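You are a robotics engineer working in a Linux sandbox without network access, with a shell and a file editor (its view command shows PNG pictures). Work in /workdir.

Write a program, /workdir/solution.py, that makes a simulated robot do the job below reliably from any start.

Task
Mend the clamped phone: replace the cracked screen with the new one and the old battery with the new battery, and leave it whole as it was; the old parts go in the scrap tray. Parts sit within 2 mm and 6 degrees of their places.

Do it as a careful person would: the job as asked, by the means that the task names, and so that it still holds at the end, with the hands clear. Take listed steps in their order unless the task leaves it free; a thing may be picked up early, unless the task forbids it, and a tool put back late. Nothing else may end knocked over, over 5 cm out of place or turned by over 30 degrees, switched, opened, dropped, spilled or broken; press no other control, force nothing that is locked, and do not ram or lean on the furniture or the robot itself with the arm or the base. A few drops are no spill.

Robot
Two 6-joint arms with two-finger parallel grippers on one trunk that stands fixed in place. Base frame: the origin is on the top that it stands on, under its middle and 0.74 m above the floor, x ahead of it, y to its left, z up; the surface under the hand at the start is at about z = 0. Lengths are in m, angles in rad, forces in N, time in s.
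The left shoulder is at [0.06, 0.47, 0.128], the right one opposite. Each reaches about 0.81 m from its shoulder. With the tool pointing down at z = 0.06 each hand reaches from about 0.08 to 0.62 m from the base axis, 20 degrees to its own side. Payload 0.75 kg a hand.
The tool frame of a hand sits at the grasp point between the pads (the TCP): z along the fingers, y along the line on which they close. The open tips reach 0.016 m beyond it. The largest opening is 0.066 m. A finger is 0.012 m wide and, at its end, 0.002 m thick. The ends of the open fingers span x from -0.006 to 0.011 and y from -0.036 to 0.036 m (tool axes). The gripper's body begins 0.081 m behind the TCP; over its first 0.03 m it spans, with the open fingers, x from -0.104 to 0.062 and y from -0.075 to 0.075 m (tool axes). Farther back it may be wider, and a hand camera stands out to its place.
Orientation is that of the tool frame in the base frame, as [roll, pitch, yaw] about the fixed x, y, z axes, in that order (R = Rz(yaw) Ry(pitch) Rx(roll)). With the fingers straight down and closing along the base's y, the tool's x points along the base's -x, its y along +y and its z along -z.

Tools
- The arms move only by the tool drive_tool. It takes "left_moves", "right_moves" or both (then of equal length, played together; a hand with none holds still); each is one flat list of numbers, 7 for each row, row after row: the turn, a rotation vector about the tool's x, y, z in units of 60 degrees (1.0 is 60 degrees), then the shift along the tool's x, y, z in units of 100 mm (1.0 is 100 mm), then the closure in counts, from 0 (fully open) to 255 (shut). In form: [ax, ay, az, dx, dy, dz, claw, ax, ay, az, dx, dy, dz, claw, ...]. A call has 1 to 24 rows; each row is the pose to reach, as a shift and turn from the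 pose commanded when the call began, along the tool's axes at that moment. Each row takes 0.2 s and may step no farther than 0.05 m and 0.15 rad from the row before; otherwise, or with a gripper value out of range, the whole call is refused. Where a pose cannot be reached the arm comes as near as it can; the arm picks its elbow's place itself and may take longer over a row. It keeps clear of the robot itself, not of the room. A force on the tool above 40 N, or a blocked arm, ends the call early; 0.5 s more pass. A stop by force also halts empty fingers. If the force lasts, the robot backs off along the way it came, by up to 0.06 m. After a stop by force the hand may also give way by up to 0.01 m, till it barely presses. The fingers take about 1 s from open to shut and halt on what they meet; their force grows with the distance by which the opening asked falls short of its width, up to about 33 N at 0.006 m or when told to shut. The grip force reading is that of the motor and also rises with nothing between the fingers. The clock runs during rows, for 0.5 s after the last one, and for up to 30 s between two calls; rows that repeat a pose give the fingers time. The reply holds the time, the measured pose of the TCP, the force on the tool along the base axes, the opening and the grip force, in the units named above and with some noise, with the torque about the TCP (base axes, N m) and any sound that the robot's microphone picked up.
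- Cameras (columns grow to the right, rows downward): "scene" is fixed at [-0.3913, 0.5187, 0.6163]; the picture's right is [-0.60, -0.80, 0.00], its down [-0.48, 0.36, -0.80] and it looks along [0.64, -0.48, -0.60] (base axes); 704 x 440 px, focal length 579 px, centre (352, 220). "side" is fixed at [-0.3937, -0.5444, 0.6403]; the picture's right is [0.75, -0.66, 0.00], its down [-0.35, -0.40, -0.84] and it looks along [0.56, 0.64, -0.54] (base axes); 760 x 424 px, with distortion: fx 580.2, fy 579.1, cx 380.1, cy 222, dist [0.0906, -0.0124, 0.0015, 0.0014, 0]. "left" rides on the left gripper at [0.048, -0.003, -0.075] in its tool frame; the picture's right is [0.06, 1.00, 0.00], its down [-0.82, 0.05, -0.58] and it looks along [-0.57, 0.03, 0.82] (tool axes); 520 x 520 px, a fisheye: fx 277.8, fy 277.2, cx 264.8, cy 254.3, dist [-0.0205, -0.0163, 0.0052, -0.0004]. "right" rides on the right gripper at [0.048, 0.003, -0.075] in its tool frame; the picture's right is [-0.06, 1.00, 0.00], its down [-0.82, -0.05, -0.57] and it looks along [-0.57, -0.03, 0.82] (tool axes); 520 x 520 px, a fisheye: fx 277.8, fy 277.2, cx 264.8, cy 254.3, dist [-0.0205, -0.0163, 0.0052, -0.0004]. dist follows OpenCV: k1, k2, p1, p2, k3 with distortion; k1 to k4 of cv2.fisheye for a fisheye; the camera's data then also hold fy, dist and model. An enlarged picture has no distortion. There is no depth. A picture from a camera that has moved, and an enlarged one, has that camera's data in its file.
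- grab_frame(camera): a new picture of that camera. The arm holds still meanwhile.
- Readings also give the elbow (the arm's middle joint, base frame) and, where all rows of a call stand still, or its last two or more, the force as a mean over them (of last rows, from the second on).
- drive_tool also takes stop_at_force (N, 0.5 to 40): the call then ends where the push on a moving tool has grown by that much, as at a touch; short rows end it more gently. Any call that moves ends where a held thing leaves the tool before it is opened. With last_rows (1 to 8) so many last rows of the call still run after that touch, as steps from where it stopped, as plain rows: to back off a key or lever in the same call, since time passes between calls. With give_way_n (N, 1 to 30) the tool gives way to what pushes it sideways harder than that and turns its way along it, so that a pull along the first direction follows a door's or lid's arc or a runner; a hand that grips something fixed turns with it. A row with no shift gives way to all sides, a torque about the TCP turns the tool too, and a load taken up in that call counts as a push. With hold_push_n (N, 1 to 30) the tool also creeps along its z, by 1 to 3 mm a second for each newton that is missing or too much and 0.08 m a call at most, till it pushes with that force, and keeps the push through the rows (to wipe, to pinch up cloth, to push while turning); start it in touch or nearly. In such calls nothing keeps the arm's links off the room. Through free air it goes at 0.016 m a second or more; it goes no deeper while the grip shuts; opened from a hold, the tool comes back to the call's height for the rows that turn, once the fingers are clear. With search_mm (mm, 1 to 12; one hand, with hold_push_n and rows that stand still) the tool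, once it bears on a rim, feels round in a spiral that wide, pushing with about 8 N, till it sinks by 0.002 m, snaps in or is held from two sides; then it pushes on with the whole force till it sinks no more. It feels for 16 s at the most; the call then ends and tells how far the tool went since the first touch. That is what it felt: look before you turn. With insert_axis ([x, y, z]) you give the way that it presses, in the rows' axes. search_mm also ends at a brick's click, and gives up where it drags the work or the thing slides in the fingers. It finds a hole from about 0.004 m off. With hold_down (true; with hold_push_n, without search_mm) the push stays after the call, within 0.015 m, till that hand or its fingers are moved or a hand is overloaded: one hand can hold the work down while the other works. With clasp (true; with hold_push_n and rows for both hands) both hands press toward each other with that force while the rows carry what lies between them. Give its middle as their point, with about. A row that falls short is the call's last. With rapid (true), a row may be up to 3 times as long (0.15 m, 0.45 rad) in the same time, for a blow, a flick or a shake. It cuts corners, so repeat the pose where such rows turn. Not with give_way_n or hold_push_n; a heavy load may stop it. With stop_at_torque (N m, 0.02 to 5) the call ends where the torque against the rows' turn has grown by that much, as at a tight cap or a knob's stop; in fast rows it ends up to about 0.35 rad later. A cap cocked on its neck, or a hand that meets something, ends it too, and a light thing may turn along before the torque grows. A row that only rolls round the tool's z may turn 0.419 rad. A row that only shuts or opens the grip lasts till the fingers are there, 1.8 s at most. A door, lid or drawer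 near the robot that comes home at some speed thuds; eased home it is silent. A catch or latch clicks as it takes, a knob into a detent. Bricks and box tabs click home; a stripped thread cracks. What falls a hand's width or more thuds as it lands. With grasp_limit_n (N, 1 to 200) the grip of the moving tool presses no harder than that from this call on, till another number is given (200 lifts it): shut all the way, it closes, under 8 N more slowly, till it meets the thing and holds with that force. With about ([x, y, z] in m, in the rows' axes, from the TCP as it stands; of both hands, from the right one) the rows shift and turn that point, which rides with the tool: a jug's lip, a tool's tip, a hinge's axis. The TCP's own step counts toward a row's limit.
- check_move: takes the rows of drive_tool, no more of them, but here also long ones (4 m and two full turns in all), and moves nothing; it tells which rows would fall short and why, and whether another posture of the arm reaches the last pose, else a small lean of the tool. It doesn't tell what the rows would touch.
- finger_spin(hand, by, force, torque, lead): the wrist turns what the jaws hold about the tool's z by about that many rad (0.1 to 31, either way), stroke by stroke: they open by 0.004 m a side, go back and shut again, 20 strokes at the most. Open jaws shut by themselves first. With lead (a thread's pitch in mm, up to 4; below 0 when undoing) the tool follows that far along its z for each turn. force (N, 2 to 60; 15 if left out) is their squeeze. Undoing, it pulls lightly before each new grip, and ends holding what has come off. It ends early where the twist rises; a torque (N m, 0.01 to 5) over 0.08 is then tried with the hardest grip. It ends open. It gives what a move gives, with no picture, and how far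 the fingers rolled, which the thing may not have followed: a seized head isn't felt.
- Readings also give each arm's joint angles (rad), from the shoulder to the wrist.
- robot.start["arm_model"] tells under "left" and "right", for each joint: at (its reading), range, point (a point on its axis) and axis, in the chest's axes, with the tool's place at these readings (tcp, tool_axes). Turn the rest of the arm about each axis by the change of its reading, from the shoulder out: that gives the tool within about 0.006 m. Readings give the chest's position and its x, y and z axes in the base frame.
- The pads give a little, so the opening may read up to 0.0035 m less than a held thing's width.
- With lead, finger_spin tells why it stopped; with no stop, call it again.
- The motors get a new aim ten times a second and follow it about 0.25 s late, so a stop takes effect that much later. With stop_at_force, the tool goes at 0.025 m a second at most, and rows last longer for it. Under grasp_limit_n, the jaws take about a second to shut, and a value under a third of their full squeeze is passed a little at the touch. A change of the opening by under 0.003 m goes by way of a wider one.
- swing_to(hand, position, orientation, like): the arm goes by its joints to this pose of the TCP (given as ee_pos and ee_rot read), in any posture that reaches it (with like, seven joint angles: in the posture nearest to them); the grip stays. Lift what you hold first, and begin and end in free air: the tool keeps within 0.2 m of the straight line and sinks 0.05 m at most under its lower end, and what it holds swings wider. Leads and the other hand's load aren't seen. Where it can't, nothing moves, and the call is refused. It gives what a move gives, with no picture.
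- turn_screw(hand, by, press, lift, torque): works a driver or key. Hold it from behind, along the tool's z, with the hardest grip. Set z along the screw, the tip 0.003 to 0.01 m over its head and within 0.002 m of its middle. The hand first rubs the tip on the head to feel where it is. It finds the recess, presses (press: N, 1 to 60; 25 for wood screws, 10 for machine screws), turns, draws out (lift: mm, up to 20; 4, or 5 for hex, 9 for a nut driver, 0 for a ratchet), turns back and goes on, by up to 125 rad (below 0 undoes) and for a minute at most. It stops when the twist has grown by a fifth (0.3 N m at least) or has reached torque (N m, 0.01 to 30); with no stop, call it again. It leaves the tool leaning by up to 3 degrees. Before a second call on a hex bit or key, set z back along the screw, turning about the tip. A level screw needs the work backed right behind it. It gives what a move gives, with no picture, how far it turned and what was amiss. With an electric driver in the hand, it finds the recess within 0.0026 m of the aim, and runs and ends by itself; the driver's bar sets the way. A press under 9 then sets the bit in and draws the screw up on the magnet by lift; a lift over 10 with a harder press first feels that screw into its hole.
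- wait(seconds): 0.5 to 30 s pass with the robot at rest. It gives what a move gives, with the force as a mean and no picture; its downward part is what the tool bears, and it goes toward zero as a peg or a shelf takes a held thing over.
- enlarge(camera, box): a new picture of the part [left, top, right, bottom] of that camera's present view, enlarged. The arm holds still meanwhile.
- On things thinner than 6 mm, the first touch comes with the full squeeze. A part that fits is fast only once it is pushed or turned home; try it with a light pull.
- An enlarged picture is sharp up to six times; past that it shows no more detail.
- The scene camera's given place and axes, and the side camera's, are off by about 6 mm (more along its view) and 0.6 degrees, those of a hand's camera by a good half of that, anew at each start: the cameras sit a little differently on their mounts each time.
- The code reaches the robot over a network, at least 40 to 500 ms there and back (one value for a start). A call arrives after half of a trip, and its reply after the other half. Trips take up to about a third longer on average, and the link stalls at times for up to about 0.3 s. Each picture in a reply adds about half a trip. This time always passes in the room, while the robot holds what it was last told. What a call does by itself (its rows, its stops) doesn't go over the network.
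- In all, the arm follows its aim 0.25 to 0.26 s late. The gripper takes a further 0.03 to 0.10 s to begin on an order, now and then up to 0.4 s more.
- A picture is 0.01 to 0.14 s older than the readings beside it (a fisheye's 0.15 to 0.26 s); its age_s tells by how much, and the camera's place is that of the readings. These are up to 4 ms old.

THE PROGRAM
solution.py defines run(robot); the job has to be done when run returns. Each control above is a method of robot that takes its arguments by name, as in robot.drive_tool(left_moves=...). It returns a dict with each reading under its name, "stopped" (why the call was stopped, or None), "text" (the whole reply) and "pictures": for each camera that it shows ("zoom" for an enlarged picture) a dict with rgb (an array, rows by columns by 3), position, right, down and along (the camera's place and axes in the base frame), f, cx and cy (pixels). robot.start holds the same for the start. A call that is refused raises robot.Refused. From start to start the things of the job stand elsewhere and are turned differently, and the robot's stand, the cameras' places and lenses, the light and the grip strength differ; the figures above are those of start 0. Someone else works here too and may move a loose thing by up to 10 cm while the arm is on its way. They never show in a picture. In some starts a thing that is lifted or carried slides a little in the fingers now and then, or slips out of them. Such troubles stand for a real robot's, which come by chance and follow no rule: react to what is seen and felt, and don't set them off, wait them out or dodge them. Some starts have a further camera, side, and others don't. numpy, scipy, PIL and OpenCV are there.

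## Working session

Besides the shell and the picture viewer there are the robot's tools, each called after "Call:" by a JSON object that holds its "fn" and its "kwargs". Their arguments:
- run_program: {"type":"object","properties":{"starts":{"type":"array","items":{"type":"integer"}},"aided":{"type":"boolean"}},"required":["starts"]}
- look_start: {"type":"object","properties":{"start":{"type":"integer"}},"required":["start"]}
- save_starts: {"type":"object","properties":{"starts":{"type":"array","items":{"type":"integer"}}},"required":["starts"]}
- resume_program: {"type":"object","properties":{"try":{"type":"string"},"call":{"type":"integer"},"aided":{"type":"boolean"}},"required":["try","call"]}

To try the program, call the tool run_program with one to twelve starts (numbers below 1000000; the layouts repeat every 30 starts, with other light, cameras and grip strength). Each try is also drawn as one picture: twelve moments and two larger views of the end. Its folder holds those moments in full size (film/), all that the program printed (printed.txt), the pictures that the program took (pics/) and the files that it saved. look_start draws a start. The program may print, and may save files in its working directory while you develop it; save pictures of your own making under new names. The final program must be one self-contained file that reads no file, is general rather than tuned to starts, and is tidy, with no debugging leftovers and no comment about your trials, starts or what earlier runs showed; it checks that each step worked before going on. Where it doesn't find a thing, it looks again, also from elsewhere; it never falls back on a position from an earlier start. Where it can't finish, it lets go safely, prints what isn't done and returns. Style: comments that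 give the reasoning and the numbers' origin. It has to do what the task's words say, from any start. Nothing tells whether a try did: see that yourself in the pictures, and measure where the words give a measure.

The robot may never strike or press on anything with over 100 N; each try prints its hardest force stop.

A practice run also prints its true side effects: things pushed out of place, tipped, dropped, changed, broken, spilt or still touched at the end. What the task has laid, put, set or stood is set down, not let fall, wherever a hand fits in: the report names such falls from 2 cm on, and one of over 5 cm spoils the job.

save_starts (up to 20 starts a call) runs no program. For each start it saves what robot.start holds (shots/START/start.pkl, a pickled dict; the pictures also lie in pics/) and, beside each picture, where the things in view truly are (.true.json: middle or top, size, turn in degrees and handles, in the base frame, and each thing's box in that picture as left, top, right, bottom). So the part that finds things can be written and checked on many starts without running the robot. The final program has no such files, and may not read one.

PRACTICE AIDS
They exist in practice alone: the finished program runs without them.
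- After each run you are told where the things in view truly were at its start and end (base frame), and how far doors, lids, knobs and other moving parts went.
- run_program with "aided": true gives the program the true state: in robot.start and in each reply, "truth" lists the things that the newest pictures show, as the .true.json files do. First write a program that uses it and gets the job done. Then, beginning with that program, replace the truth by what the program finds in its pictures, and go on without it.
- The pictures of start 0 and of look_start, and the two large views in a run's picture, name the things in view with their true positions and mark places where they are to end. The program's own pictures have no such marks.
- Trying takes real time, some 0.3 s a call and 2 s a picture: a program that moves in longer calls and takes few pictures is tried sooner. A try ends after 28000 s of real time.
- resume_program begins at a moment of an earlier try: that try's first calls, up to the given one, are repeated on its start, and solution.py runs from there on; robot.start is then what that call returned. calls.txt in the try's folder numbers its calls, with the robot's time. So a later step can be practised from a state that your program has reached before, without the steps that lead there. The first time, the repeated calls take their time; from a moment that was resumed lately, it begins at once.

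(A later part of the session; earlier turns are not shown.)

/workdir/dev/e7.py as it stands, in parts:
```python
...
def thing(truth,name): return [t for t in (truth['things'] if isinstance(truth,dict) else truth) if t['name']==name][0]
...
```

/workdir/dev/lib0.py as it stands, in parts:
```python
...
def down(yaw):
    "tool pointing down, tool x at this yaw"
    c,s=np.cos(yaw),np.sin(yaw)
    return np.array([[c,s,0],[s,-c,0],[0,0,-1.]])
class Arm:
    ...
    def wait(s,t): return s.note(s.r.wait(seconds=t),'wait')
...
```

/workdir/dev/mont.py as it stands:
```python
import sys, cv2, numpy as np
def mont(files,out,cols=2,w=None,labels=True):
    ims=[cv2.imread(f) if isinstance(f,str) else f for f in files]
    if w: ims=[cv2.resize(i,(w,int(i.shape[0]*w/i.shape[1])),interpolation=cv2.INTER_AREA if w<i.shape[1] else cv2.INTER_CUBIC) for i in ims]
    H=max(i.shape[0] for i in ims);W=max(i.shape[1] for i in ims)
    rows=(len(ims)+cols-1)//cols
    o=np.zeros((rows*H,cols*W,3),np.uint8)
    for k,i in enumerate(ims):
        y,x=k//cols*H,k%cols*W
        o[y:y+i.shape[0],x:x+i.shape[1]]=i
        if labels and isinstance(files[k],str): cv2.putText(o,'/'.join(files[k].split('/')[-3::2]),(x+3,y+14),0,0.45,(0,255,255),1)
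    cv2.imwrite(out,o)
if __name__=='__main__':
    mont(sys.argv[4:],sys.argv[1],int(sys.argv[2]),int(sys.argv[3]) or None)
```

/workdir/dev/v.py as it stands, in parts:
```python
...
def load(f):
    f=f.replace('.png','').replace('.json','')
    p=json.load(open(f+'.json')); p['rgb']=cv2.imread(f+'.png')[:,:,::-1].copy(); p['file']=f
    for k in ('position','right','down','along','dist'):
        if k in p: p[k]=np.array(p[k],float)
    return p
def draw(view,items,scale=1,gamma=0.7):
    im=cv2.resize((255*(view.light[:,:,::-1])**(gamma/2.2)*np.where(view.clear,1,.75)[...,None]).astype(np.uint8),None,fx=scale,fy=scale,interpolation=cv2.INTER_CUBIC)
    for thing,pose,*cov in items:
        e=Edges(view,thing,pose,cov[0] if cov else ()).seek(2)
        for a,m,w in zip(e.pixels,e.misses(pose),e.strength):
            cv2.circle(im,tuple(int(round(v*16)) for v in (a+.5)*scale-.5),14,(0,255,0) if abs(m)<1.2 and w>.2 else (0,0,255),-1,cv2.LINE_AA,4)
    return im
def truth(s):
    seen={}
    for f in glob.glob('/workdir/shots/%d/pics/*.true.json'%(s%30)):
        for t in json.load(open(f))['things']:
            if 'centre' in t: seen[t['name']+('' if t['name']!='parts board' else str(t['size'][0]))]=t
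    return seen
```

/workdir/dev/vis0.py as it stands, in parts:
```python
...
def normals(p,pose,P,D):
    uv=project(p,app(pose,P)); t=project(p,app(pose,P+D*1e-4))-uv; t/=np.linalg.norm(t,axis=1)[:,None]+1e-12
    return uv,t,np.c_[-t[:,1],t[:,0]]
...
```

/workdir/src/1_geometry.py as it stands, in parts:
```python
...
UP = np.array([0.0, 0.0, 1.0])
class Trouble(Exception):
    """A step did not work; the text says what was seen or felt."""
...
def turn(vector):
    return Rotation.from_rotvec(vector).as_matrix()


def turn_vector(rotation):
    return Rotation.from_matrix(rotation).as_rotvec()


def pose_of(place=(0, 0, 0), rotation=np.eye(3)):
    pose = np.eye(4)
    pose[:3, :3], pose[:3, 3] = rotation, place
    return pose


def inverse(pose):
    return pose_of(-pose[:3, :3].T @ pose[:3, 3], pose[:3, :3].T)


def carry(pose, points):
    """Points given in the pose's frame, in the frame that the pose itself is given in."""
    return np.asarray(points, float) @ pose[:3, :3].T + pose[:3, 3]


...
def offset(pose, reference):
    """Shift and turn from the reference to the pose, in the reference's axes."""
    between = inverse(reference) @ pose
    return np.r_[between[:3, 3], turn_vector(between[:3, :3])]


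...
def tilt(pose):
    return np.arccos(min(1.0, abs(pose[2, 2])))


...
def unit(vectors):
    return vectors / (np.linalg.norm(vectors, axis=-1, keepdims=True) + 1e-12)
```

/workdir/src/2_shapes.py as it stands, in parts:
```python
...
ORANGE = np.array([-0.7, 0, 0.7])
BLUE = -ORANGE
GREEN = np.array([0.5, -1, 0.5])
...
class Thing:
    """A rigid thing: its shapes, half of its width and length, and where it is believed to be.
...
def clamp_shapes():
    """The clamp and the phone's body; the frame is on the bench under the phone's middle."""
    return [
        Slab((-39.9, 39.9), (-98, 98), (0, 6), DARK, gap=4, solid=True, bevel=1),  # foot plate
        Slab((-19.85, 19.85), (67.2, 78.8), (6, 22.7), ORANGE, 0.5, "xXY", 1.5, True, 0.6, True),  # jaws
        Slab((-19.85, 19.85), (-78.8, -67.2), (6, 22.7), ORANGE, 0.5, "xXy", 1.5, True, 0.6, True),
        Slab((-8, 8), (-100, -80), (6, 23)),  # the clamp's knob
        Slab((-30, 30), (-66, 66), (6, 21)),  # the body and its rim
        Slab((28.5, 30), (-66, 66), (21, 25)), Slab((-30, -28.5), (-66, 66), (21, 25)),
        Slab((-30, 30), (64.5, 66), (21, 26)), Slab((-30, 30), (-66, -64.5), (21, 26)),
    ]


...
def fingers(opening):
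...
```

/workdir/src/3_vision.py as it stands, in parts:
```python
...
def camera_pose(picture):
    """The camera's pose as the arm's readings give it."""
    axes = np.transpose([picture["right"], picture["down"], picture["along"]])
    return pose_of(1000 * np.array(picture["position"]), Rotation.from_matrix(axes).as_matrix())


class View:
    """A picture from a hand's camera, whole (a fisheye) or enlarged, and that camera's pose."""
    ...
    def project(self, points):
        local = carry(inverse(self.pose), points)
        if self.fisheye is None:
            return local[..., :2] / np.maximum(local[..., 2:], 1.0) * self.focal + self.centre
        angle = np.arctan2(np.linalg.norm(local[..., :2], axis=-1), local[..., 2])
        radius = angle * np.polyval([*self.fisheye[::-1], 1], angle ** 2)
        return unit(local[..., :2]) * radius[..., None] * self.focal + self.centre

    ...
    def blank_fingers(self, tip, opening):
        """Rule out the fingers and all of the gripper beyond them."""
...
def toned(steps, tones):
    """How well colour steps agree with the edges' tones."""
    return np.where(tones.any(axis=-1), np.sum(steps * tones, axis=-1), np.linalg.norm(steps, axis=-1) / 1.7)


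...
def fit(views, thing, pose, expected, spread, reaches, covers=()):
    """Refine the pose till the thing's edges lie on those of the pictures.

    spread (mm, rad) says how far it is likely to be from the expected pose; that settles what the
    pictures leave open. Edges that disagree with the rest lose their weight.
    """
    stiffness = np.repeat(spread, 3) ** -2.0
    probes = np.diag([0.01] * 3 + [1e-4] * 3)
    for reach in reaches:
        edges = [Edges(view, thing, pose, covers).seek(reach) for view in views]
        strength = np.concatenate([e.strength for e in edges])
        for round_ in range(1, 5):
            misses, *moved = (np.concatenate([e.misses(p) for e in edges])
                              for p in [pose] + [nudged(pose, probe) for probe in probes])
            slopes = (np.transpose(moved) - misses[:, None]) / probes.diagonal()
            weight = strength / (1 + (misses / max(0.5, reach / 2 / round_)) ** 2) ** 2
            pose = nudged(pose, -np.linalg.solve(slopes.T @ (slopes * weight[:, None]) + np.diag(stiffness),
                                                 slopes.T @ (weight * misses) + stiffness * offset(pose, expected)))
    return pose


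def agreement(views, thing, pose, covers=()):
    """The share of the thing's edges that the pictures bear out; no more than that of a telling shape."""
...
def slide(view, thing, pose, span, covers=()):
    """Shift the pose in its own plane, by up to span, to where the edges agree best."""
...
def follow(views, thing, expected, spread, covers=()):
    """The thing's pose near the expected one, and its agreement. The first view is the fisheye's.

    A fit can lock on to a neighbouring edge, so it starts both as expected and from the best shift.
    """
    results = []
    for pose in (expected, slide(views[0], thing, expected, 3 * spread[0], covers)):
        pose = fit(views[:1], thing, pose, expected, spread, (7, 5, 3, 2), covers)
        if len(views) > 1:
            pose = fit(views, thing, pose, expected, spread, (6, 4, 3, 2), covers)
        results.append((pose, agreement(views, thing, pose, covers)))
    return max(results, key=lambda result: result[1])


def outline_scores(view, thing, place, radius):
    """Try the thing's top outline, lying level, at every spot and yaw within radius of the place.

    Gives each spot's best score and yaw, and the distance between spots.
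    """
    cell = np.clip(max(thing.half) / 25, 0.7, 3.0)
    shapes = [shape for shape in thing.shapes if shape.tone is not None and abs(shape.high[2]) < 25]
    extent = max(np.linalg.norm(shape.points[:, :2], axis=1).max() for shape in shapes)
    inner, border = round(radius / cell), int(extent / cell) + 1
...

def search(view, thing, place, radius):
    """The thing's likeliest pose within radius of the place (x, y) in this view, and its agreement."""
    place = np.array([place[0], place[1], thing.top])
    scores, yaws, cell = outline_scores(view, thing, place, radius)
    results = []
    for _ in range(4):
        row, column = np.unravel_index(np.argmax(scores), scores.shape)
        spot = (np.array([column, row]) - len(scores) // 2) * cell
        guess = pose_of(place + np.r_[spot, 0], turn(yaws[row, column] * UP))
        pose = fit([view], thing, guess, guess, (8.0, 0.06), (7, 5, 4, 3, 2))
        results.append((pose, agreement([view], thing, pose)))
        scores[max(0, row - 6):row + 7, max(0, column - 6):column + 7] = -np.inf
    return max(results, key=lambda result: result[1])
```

View /workdir/dev/m2.png

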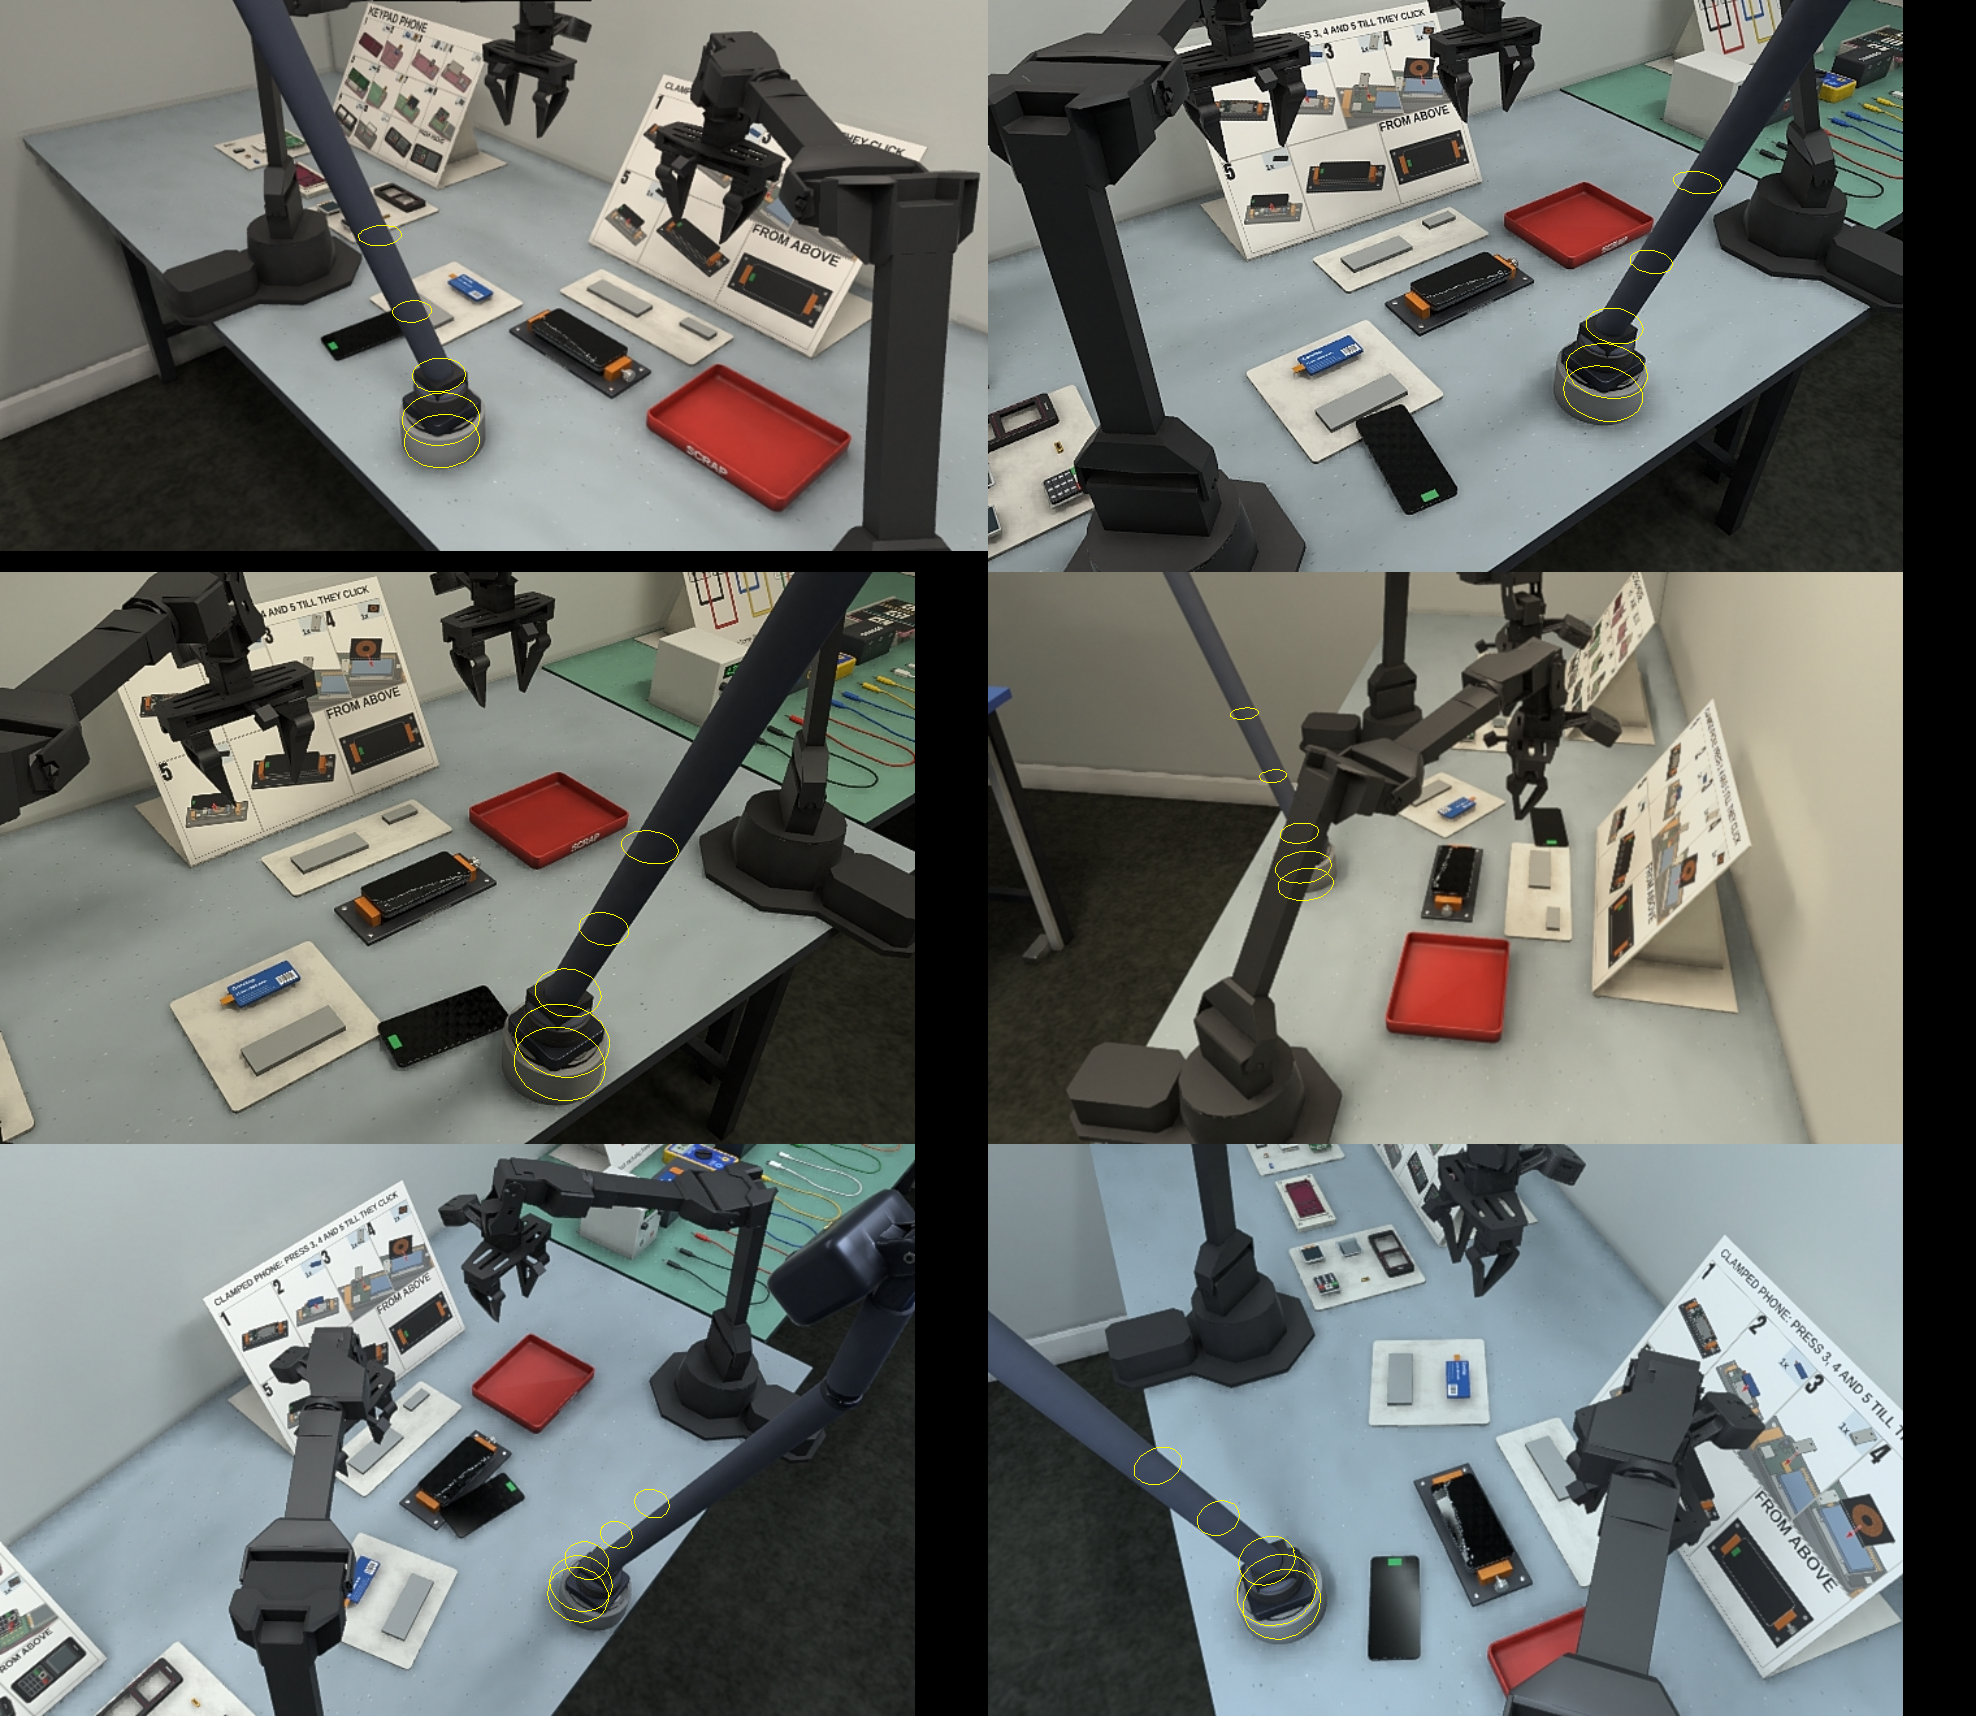

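```bash
cd /workdir && cat > src/4_hand.py <<'E'


# -------------------------------------------------------------------------------------------- arms
# The joints are waist, shoulder, elbow, forearm, wrist and roll. Each is a spring toward its command:
# it sags under the arm's weight, and stops short by its friction on whichever side it comes from.
# The figures were measured by moving each joint to and fro with the tool pointing down.

TURNING = [0, 1, 3, 4, 5, 6]  # their places among the seven readings
STIFFNESS = np.array([43, 265, 227, 10.4, 37, 10.4])  # N m / rad
SAG = np.array([[0, 4.3, -9, 0.7, -0.9, 0.4], [0, -52, 0, 0, 0, 0]]) / 1000  # rad, and rad per m of reach
FRICTION = np.array([[4.7, -2.7, 8.3, 2.4, 2.4, 4.6], [0, 33, 0, 0, 0, 0]]) / 1000
LEAST_STEP = np.array([0.5, 0.5, 0.7, 1.5, 1.5, 3]) / 1000  # about 0.25 mm at the tips; finer ones fail


class Chain:
    """An arm's links, from the robot's own model of them, ending in the tip frame."""

    def __init__(self, start, side):
        model = {key: np.array(value, float) for key, value in start["arm_model"][side].items()}
        chest = pose_of(1000 * np.array(start["chest position"]), rotation_from(start["chest axes"]))
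        self.zero, self.limits = model["at"][TURNING], model["range"][TURNING]
        self.points = carry(chest, 1000 * model["point"][TURNING])
        self.axes = unit(model["axis"][TURNING] @ chest[:3, :3].T)
        self.tip = chest @ pose_of(1000 * model["tcp"], rotation_from(model["tool_axes"])) @ TCP_TO_TIP

    def forward(self, joints):
        """The tip's pose, and its shift and turn per rad of each joint."""
        pose, axes, points = np.eye(4), [], []
        for axis, point, rotation in zip(self.axes, self.points, turn(self.axes * (joints - self.zero)[:, None])):
            axes.append(pose[:3, :3] @ axis)
            points.append(carry(pose, point))
            pose = pose @ pose_of(point - rotation @ point, rotation)
        pose = pose @ self.tip
        return pose, np.vstack([np.cross(axes, pose[:3, 3] - points).T, np.transpose(axes)])

    def backward(self, pose, joints):
        """The joint angles, near the given ones, that put the tip at the pose."""
        for _ in range(40):
            now, slopes = self.forward(joints)
            step = np.linalg.solve(slopes, np.r_[(pose - now)[:3, 3], turn_vector(pose[:3, :3] @ now[:3, :3].T)])
            if abs(step).max() < 1e-6:
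                return joints + step
            joints = joints + step * min(1, 0.3 / abs(step).max())
        raise Trouble("a place is out of the arm's reach")


class Hand:
    """An arm with its gripper and camera. Poses are those of the tip frame, as they truly are."""

    def __init__(self, robot, side):
        self.robot, self.side = robot, side
        self.chain = Chain(robot.start, side)
        self.errors = np.zeros(6)  # the true joint angles minus those read
        self.shortfall = np.zeros((3, 6))  # what each joint needs beyond FRICTION, by its way (0, 1, -1)
        self.claw, self.sounds = 0, ""
        self.part, self.hold = None, None  # what the fingers hold, and its pose in the tip frame
        self.read(robot.start)
        self.command = self.joints
        self.mount = inverse(self.tip) @ camera_pose(robot.start["pictures"][side])

    def read(self, reply):
        tcp = pose_of(1000 * np.array(reply[self.side + "_ee_pos"]),
                      Rotation.from_euler("xyz", reply[self.side + "_ee_rot"]).as_matrix())
        # The tool's pose is given more finely than the joint angles, so they are worked out from it.
        self.joints = self.chain.backward(tcp @ TCP_TO_TIP, np.array(reply[self.side + "_joint angles"])[TURNING])
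        self.opening = 1000 * reply[self.side + "_opening"]
        self.sounds += str(reply.get("heard", ""))
        return reply

    @property
    def tip(self):
        return self.chain.forward(self.joints + self.errors)[0]

    def joints_for(self, pose):
        """The readings that the arm will give at this pose."""
        joints = self.chain.backward(pose, self.joints + self.errors) - self.errors
        joints[5] = (joints[5] + np.pi) % (2 * np.pi) - np.pi
        if np.any(joints < self.chain.limits[:, 0] + 0.02) or np.any(joints > self.chain.limits[:, 1] - 0.02):
            raise Trouble("a place is beyond the range of the arm's joints")
        return joints

    def command_for(self, joints, way):
        """The command that brings each joint to rest at its angle when it moves the given way."""
        reach = np.array([1, abs(self.chain.forward(joints)[1][2, 1]) / 1000])
        return joints + reach @ SAG + way * (reach @ FRICTION) + self.shortfall[way, range(6)]

    def tcp_at(self, joints):
        return self.chain.forward(joints)[0] @ inverse(TCP_TO_TIP)

    def swing(self, command):
        """Give the joints this command outright, and let them come to rest."""
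        tcp = self.tcp_at(command)
        self.read(self.robot.swing_to(
            hand=self.side, position=(tcp[:3, 3] / 1000).tolist(), like=np.insert(command, 2, 0).tolist(),
            orientation=Rotation.from_matrix(tcp[:3, :3]).as_euler("xyz").tolist()))
        self.command = command
        self.pause()

    def drive(self, commands, stride=45):
        """Go through these commands in rows of at most stride mm and 0.13 rad."""
        rows = [self.command]
        for command in commands:
            change = offset(self.tcp_at(command), self.tcp_at(rows[-1]))
            count = int(max(np.linalg.norm(change[:3]) / stride, np.linalg.norm(change[3:]) / 0.13)) + 1
            rows.extend(np.linspace(rows[-1], command, count + 1)[1:])
        for first in range(1, len(rows), 24):
            moves = []
            for row in rows[first:first + 24]:
                change = offset(self.tcp_at(row), self.tcp_at(rows[first - 1]))
                moves += [*(change[3:] * 3 / np.pi).tolist(), *(change[:3] / 100).tolist(), self.claw]
            reply = self.read(self.robot.drive_tool(**{self.side + "_moves": moves}))
            if reply["stopped"]:
                self.relax()
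                raise Trouble(reply["stopped"])
        self.command = rows[-1]

    def pause(self):
        """Wait out the arm's lag and the age of the fisheye's pictures, a quarter second each."""
        self.read(self.robot.wait(seconds=0.5))
        if self.part and self.opening < 2 * self.part.half[0] - 6:
            raise Trouble(f"the {self.part.name} has left the fingers")

    def relax(self):
        """Stay here without pushing on anything."""
        self.swing(self.command_for(self.joints, np.zeros(6, int)))

    def step(self, goal):
        """A short move to the goal. Gives the way each joint went and by how much it fell short."""
        wanted = self.joints_for(goal)
        way = way_of(wanted - self.joints)
        self.swing(self.command_for(np.where(way, wanted, self.joints), way))
        return way, wanted - self.joints

    def is_at(self, goal, half, tolerance):
        """Whether a rectangle around the tip is within tolerance of the goal: across, along and up."""
        along, across, up, roll, pitch, yaw = abs(offset(self.tip, goal))
        misses = across + yaw * half[1], along + yaw * half[0], up + roll * half[0] + pitch * half[1]
        return np.all(np.array(misses) <= tolerance)

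    def settle(self, goal, half, tolerance):
        """Step through free air till the goal is met; a step lands within about 0.5 mm."""
        for _ in range(6):
            if self.is_at(goal, half, tolerance):
                return
            way, short = self.step(goal)
            self.shortfall[way, range(6)] += 0.3 * abs(way) * np.clip(short, -0.006, 0.006)

    def glide(self, goal, stride=22):
        """Move along a straight line, stride mm a row, turning the way that the roll joint allows."""
        start, end = self.tip, self.joints_for(goal)
        yaw = self.chain.forward(self.joints)[1][5, [0, 5]] @ (end - self.joints)[[0, 5]]
        lean = turn_vector(turn(-yaw * UP) @ goal[:3, :3] @ start[:3, :3].T)
        shift = (goal - start)[:3, 3]
        count = int(max(np.linalg.norm(shift) / stride, (abs(yaw) + np.linalg.norm(lean)) / 0.1)) + 1
        joints, commands = self.joints, []
        for share in np.arange(1, count + 1) / count:
            pose = pose_of(start[:3, 3] + share * shift, turn(share * yaw * UP) @ turn(share * lean) @ start[:3, :3])
            before, joints = joints, self.chain.backward(pose, joints + self.errors) - self.errors
            commands.append(self.command_for(joints, way_of(count * (joints - before))))
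        self.drive(commands)
        self.pause()

    def push(self, force):
        """Bear straight down with this force (N).

        A command straight below the tool would also push sideways, as the joints differ in stiffness;
        so each joint's spring is wound up by just the torque that the force needs of it.
        """
        torque = -force * self.chain.forward(self.joints)[1][2] / 1000
        way = np.sign(torque).astype(int) * (0, 1, 1, 0, 0, 0)
        self.drive([self.command_for(self.joints, way) + torque / STIFFNESS], stride=4)
        self.pause()

    def open_to(self, width):
        self.claw = int(round(255 * max(0, 1 - width / FULL_OPENING)))
        self.drive([self.command] * 2)

    def snap(self):
        return self.read(self.robot.grab_frame(camera=self.side))["pictures"][self.side]

    def look(self, focus=None):
        """A whole view and, where that shows more, an enlarged one of the points in focus."""
        whole = self.snap()
        views = [View(whole, self.tip @ self.mount)]
        if focus is not None:
            pixels = views[0].project(focus)
            box = np.clip(np.r_[pixels.min(axis=0), pixels.max(axis=0)], 0, len(whole["rgb"]) - 1).astype(int)
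            if 30 < min(box[2:] - box[:2]) and max(box[2:] - box[:2]) < 330:
                zoom = self.robot.enlarge(camera=self.side, box=box.tolist())["pictures"]["zoom"]
                views.append(View(zoom, views[0].pose @ inverse(camera_pose(whole)) @ camera_pose(zoom)))
        for view in views:
            view.blank_fingers(self.tip, self.opening)
        return views

    def find_fingers(self):
        """Find how the camera sits to the open fingers, which is off by a few mm from what is given."""
        view, shape = View(self.snap(), self.tip @ self.mount), fingers(FULL_OPENING)
        near = slide(view, shape, self.tip, 9)
        seen = fit([view], shape, near, near, (4, 0.005), (12, 8, 6, 4, 3, 2))
        score = agreement([view], shape, seen)
        if score > 0.85:
            self.mount = inverse(seen) @ view.pose
        return score > 0.85

    def correct(self, change, views):
        """Take in that the hand, with its views, is truly at change times its believed pose."""
        self.errors = self.chain.backward(change @ self.tip, self.joints + self.errors) - self.joints
        for view in views:
            view.pose = change @ view.pose


def way_of(change):
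    return np.where(abs(change) > LEAST_STEP, np.sign(change), 0).astype(int)
E
python3 - <<'E'
import re
p='/workdir/src/1_geometry.py'; s=open(p).read()
s=s.replace('''def pose_of(place''','''def rotation_from(axes):
    """The exact rotation nearest to three rounded axes."""
    return Rotation.from_matrix(np.transpose(axes)).as_matrix()


def pose_of(place''')
open(p,'w').write(s)
p='/workdir/src/3_vision.py'; s=open(p).read()
s=s.replace('''    axes = np.transpose([picture["right"], picture["down"], picture["along"]])
    return pose_of(1000 * np.array(picture["position"]), Rotation.from_matrix(axes).as_matrix())''','''    axes = [picture["right"], picture["down"], picture["along"]]
    return pose_of(1000 * np.array(picture["position"]), rotation_from(axes))''')
s=s.replace('''    spread (mm, rad) says how far it is likely to be from the expected pose; that settles what the
    pictures leave open. Edges that disagree with the rest lose their weight.
    """
    stiffness = np.repeat(spread, 3) ** -2.0''','''    spread (shift and turn, or all six of their parts) says how far it is likely to be from the expected
    pose; that settles what the pictures leave open. Edges that disagree with the rest lose their weight.
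    """
    stiffness = np.repeat(spread, 6 // len(spread)) ** -2.0''')
s=s.replace("slide(views[0], thing, expected, 3 * spread[0], covers)","slide(views[0], thing, expected, 3 * max(spread), covers)")
a=s.index('def outline_scores'); b=s.index('def search')
s=s[:a]+'''def edge_votes(view, place, cells, cell, tone):
    """For 24 directions, how much each cell of a level square looks like an edge that faces that way."""
    plan, seen = view.plan(pose_of(place), [cells * cell] * 2, cell)
    plan = cv2.GaussianBlur(plan, (0, 0), 1.1)
    by_x, by_y = cv2.Sobel(plan, -1, 1, 0, scale=0.35), cv2.Sobel(plan, -1, 0, 1, scale=0.35)
    seen = cv2.erode(seen.astype(np.uint8), np.ones((3, 3), np.uint8))
    return [np.tanh(toned(by_x * np.cos(a) + by_y * np.sin(a), tone) / 0.05).astype(np.float32) * seen
            for a in np.arange(24) * np.pi / 12]


def outline_scores(view, thing, place, radius):
    """Try the thing's top outlines, lying level, at every spot and yaw within radius of the place.

    Gives each spot's best score and yaw, and the distance between spots.
    """
    cell = np.clip(max(thing.half) / 25, 0.7, 3.0)
    shapes = [shape for shape in thing.shapes if shape.tone is not None]
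    extent = max(np.linalg.norm(shape.points[:, :2], axis=1).max() for shape in shapes)
    inner, border = round(radius / cell), int(extent / cell) + 1
    votes = [edge_votes(view, place + shape.high[2] * UP, inner + border, cell, shape.tone) for shape in shapes]
    size = 2 * inner + 1
    best, best_yaw = np.full((size, size), -np.inf), np.zeros((size, size))
    for yaw in np.arange(0, np.pi if thing.symmetric else 2 * np.pi, 1.5 * cell / extent):
        score = np.zeros((size, size), np.float32)
        for shape, maps in zip(shapes, votes):
            stride = max(1, len(shape.points) // 30)
            points = np.round(shape.points[::stride] @ turn(yaw * UP).T / cell).astype(int) + border
            facing = np.arctan2(shape.normals[::stride, 1], shape.normals[::stride, 0]) + yaw
            for (x, y, _), k in zip(points, np.round(facing * 12 / np.pi).astype(int) % 24):
                score += maps[k][y:y + size, x:x + size] / len(points)
        best_yaw[score > best] = yaw
        best = np.maximum(best, score)
    return best, best_yaw, cell


'''+s[b:]
open(p,'w').write(s)
E
cat > dev/t2.py <<'E'
from v import *
ims=[]
for s in range(0,34):
    st=pickle.load(open('shots/%d/start.pkl'%s,'rb')); tr=truth(s); out='%2d'%s
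    for side in ('right','left'):
        p=st['pictures'][side]; C=camera_pose(p); v=View(p,C)
        tip=pose_of(1000*np.array(st[side+'_ee_pos']),Rotation.from_euler('xyz',st[side+'_ee_rot']).as_matrix())@TCP_TO_TIP
        f=fingers(66); t=slide(v,f,tip,9); t=fit([v],f,t,t,(4,.005),(12,8,6,4,3,2)); a=agreement([v],f,t); out+=' | %s %.2f'%(offset(t,tip)[:3].round(1),a)
        if a<.88: ims.append(draw(v,[(f,t)]))
        v.blank_fingers(t,66)
        if side=='right':
            th=Thing('clamp',clamp_shapes(),(40,98),0,True); t0=time.time(); pose,q=search(v,th,(250,-40),200); c=1000*np.array(tr['cracked screen']['centre'])
            out+=' clamp %.2f d%3.0f %.1fs'%(q,np.linalg.norm(pose[:2,3]-c[:2]),time.time()-t0)
            if q<.7 and len(ims)<12: ims.append(draw(v,[(th,pose)]))
    print(out)
mont(ims,'dev/m1.png',4)
E
python3 dev/t2.py
```

```text
 0 | [-0.7 -1.4  6.2] 0.97 clamp 0.46 d 20 0.7s | [ 1.  -1.6 -0.9] 1.00
 1 | [ 4.1 -0.4 -3.2] 0.96 clamp 0.93 d 10 0.5s | [ 0.5  1.1 -3.1] 0.99
 2 | [ 1.1 -0.6  2.8] 0.79 clamp 0.32 d247 0.5s | [ 0.2 -5.5  0.7] 0.93
 3 | [-4.8 -2.4 -2.4] 0.99 clamp 0.69 d 26 0.5s | [ 2.5  0.8 -2. ] 1.00
 4 | [-0.1 -1.8  4. ] 0.99 clamp 0.96 d 12 0.4s | [ 3.4  0.6 -5.1] 0.96
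 5 | [ 3.8  2.8 -1.5] 0.97 clamp 0.97 d 11 0.5s | [-3.9  1.4  5.2] 1.00
 6 | [-2.3  4.7  0.9] 0.99 clamp 1.00 d  6 0.4s | [ 4.8 -0.9 -2.6] 0.71
 7 | [ 0.7 -0.9 -1.4] 0.97 clamp 0.92 d 13 0.5s | [-5.  -3.2  1.7] 0.99
 8 | [ 4.5  0.3 -1.4] 0.97 clamp 0.91 d  9 0.4s | [-2.8 -1.8  0.1] 1.00
 9 | [0.3 0.6 1.3] 0.91 clamp 0.76 d  5 0.4s | [ 2.8 -2.2 -1. ] 1.00
10 | [0.3 2.1 4.9] 0.97 clamp 0.86 d 11 0.5s | [-1.4  2.   3.4] 0.96
11 | [2.4 4.5 0.9] 0.99 clamp 0.87 d  2 0.4s | [-1.4  1.1 -0.5] 1.00
12 | [-1.4  1.9 -2.3] 0.91 clamp 0.70 d 23 0.4s | [-2.  -0.7  7.1] 0.96
13 | [ 0.2 -2.7 -5.6] 0.97 clamp 0.95 d 14 0.4s | [ 3.7  0.7 -1. ] 1.00
14 | [-0.8 -0.3  0.3] 1.00 clamp 0.72 d 10 0.7s | [-3.4 -2.3  2. ] 0.99
15 | [-0.9  3.9  1.8] 0.96 clamp 0.26 d242 0.7s | [-0.9  2.4 -0.7] 0.96
16 | [-0.8 -1.3  2.7] 0.96 clamp 0.56 d 15 0.6s | [ 5.5  2.6 -4.6] 1.00
17 | [-1.5  1.3 -1.9] 0.99 clamp 0.20 d301 0.5s | [-4.6  1.5 -6. ] 0.97
18 | [-0.9  2.8  1.1] 0.97 clamp 0.87 d  4 0.7s | [ 2.2  3.7 -2.9] 1.00
19 | [-0.6 -2.   1.2] 0.95 clamp 0.61 d  7 0.5s | [ 0.9  2.2 -4.9] 0.99
20 | [-1.9 -2.2  1.7] 0.97 clamp 0.70 d  9 0.5s | [-3.9 -2.5 -0.1] 0.99
21 | [ 6.   5.4 -3.2] 1.00 clamp 0.87 d  3 0.7s | [ 4.3 -1.1 -3. ] 0.97
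22 | [ 2.2 -1.7 -0.6] 1.00 clamp 0.72 d 10 0.7s | [-2.2 -4.7  2. ] 0.99
23 | [0.9 4.  5.4] 0.95 clamp 0.95 d  1 0.5s | [-4.7 -1.8  5.9] 0.96
24 | [ 0.1 -2.2  2.7] 1.00 clamp 0.83 d 10 0.5s | [-1.5 -0.9  1.2] 0.97
25 | [-0.8  0.2  1.2] 0.97 clamp 0.99 d 22 0.5s | [ 1.9 -2.5 -2.4] 0.99
26 | [ 0.4  1.6 -0.5] 0.97 clamp 0.72 d  8 0.7s | [ 2.8 -0.9 -0.1] 0.99
27 | [-2.1  3.9  3.7] 0.95 clamp 0.44 d156 0.5s | [-5.1 -0.2 -0.5] 0.96
28 | [ 1.2  2.  -1.9] 0.99 clamp 0.90 d 26 0.7s | [ 6.5 -3.1 -3.7] 0.71
29 | [ 0.8 -2.1  4.1] 0.95 clamp 0.72 d 15 0.6s | [-1.   0.1  1.2] 1.00
30 | [-1.5 -3.   1.9] 0.95 clamp 0.48 d262 0.6s | [ 5.3 -0.7 -3.5] 1.00
31 | [-5.5  4.1  5.5] 0.96 clamp 1.00 d 20 0.6s | [-3.7  2.   5.9] 0.99
32 | [ 1.  -0.4  2.3] 1.00 clamp 0.86 d 10 0.6s | [-2.4  5.3 -1. ] 0.99
33 | [ 2.  -2.1 -2.4] 1.00 clamp 0.56 d 26 0.5s | [ 0.3 -2.9 -4.2] 0.97
```

View /workdir/dev/m1.png

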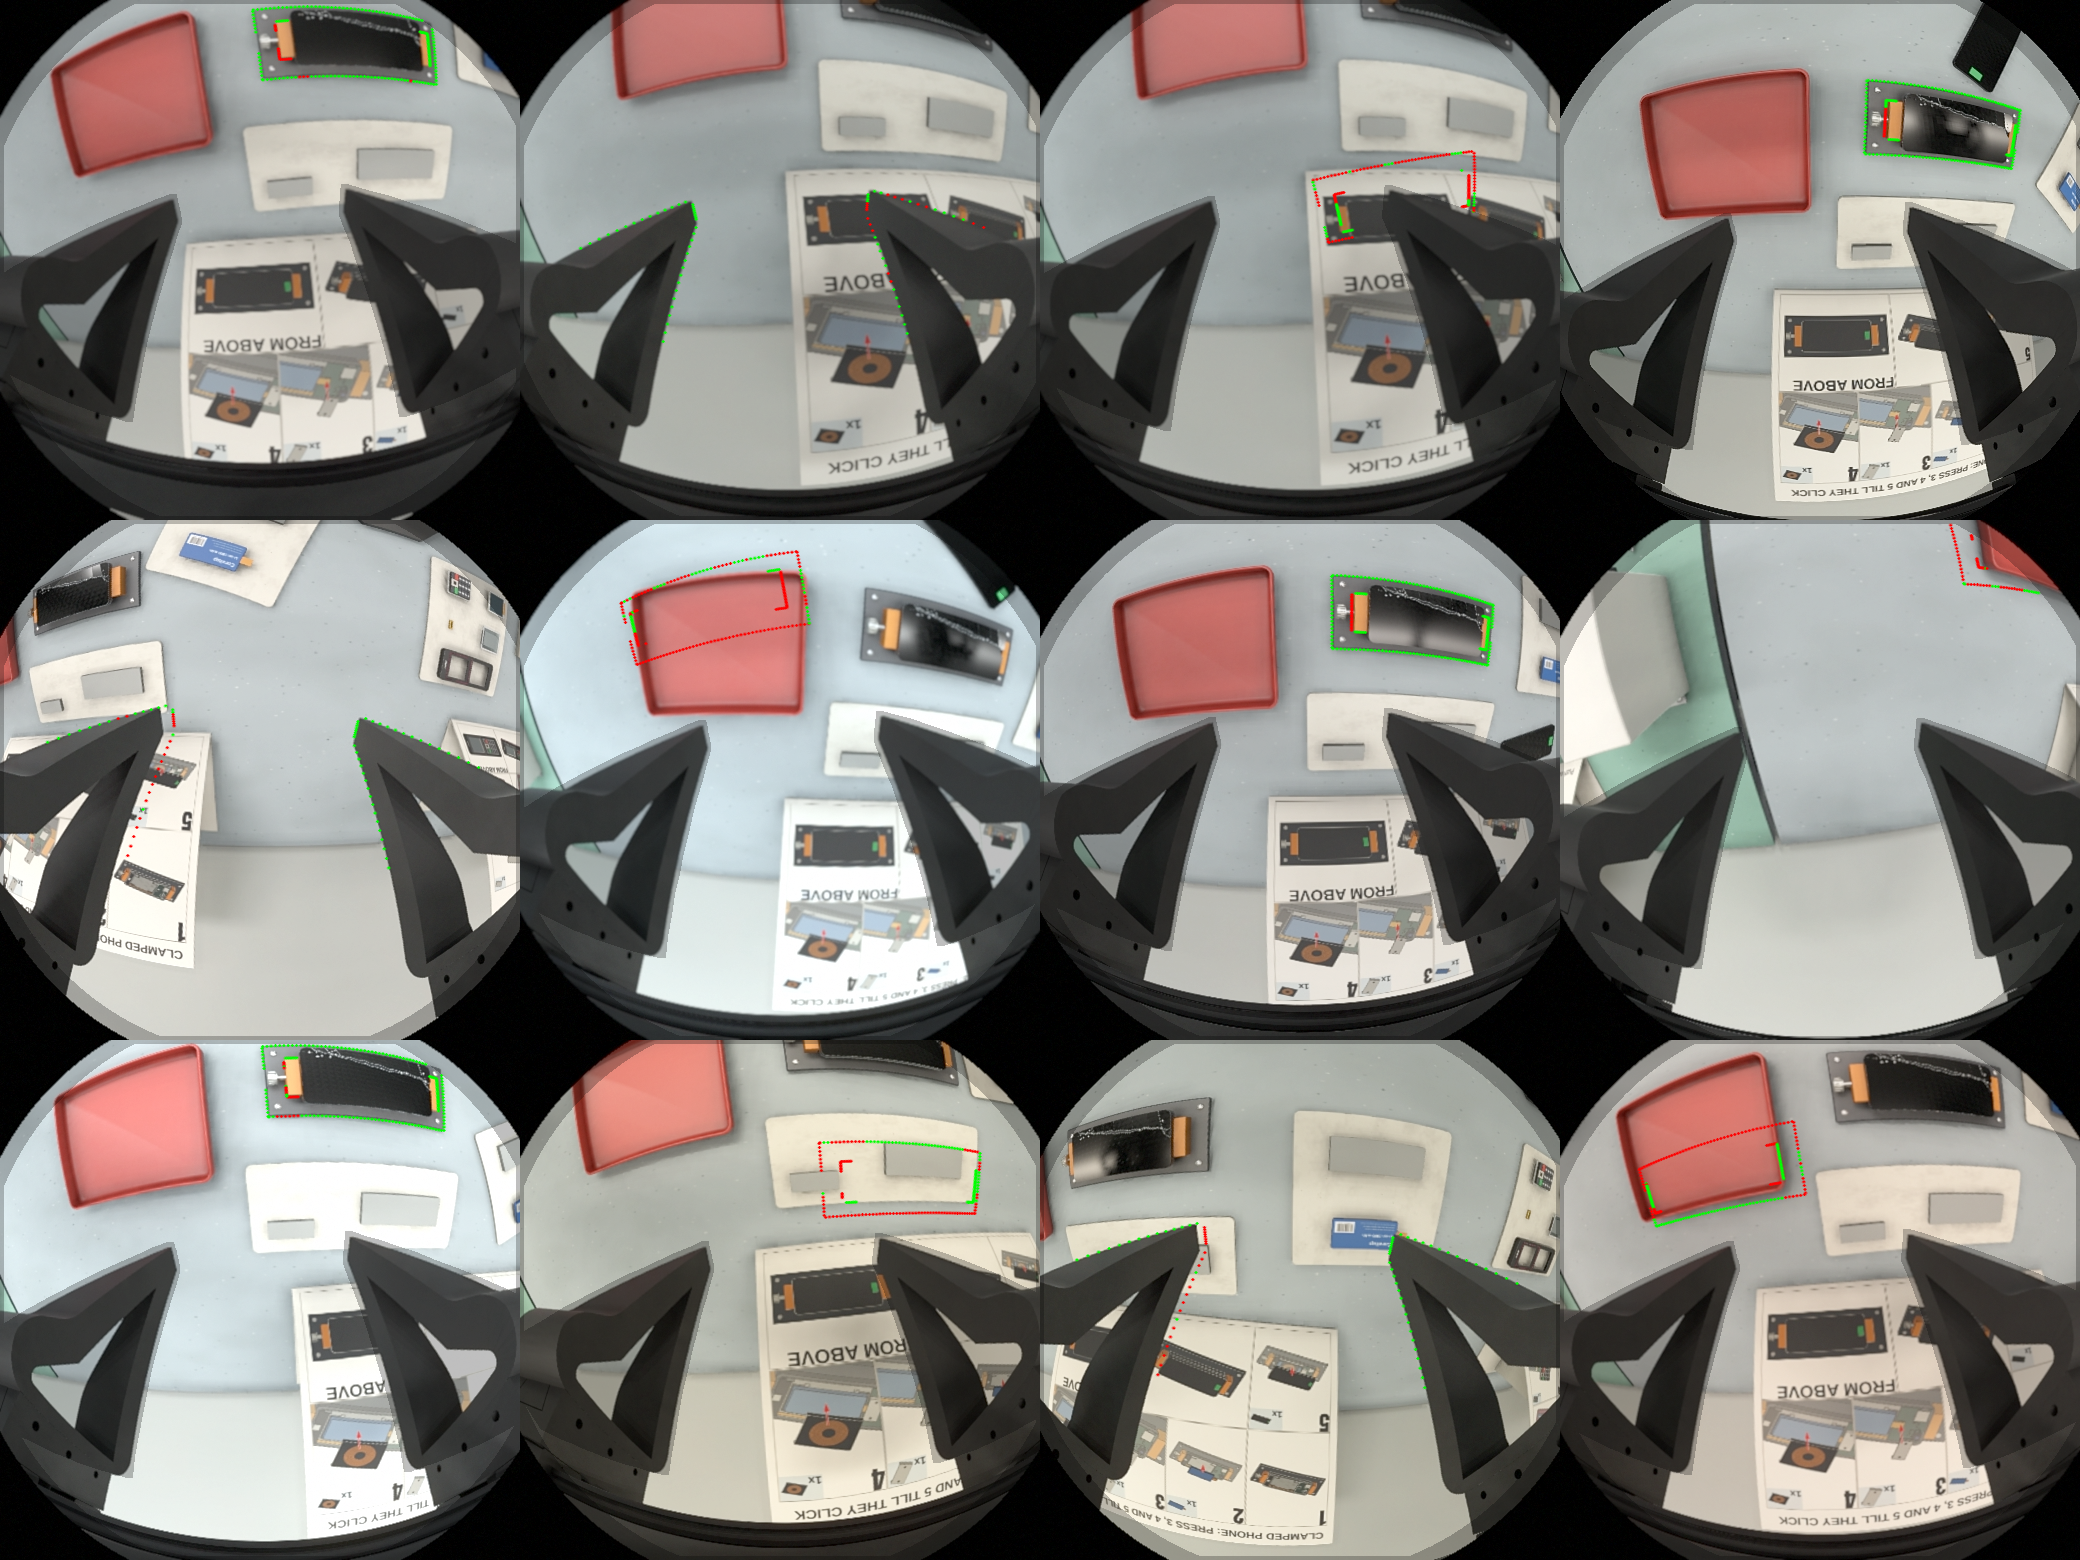

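```bash
cd /workdir && sed -i 's/^BLUE = -ORANGE/BLUE = -ORANGE\nAMBER = np.array([-0.8, -0.35, 0.2])  # orange on a dark ground/; s/(6, 22.7), ORANGE, 0.5/(6, 22.7), AMBER, 0.5/' src/2_shapes.py && cat > dev/t3.py <<'E'
from v import *
ims=[]
for s in (0,3,16,19,33,15,30,12,20):
    st=pickle.load(open('shots/%d/start.pkl'%s,'rb')); tr=truth(s); side='right'
    p=st['pictures'][side]; C=camera_pose(p); v=View(p,C)
    th=Thing('clamp',clamp_shapes(),(40,98),0,True); pose,q=search(v,th,(250,-40),200); c=1000*np.array(tr['cracked screen']['centre'])
    print(s,'%.2f'%q,pose[:3,3]-c*(1,1,0),np.degrees(tilt(pose)))
    u=(v.project(pose[:3,3])*4).astype(int); im=np.pad(draw(v,[(th,pose)],4),((200,200),(400,400),(0,0))); ims.append(im[u[1]:u[1]+400,u[0]:u[0]+800])
mont(ims,'dev/m1.png',2)
E
python3 dev/t3.py
```

```text
0 0.51 [  -7.51 -252.77    2.11] 3.526438309634945
3 0.68 [ 16.55 -20.25  -6.98] 3.1864287970485656
16 0.56 [  9.56 -11.85  -9.57] 2.833307025497133
19 0.49 [  -9.99 -245.46   -1.2 ] 0.7805775248940668
33 0.56 [ 11.45 -22.81  -5.28] 3.9421287206128577
15 0.55 [ -26.25 -221.98   -0.47] 10.530001890459774
30 0.50 [  -5.16 -255.45    3.79] 2.0127795334570653
12 0.37 [170.95  38.81   9.54] 1.1648623473311959
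20 0.70 [-2.98  8.61  5.09] 2.1643670997376567
```

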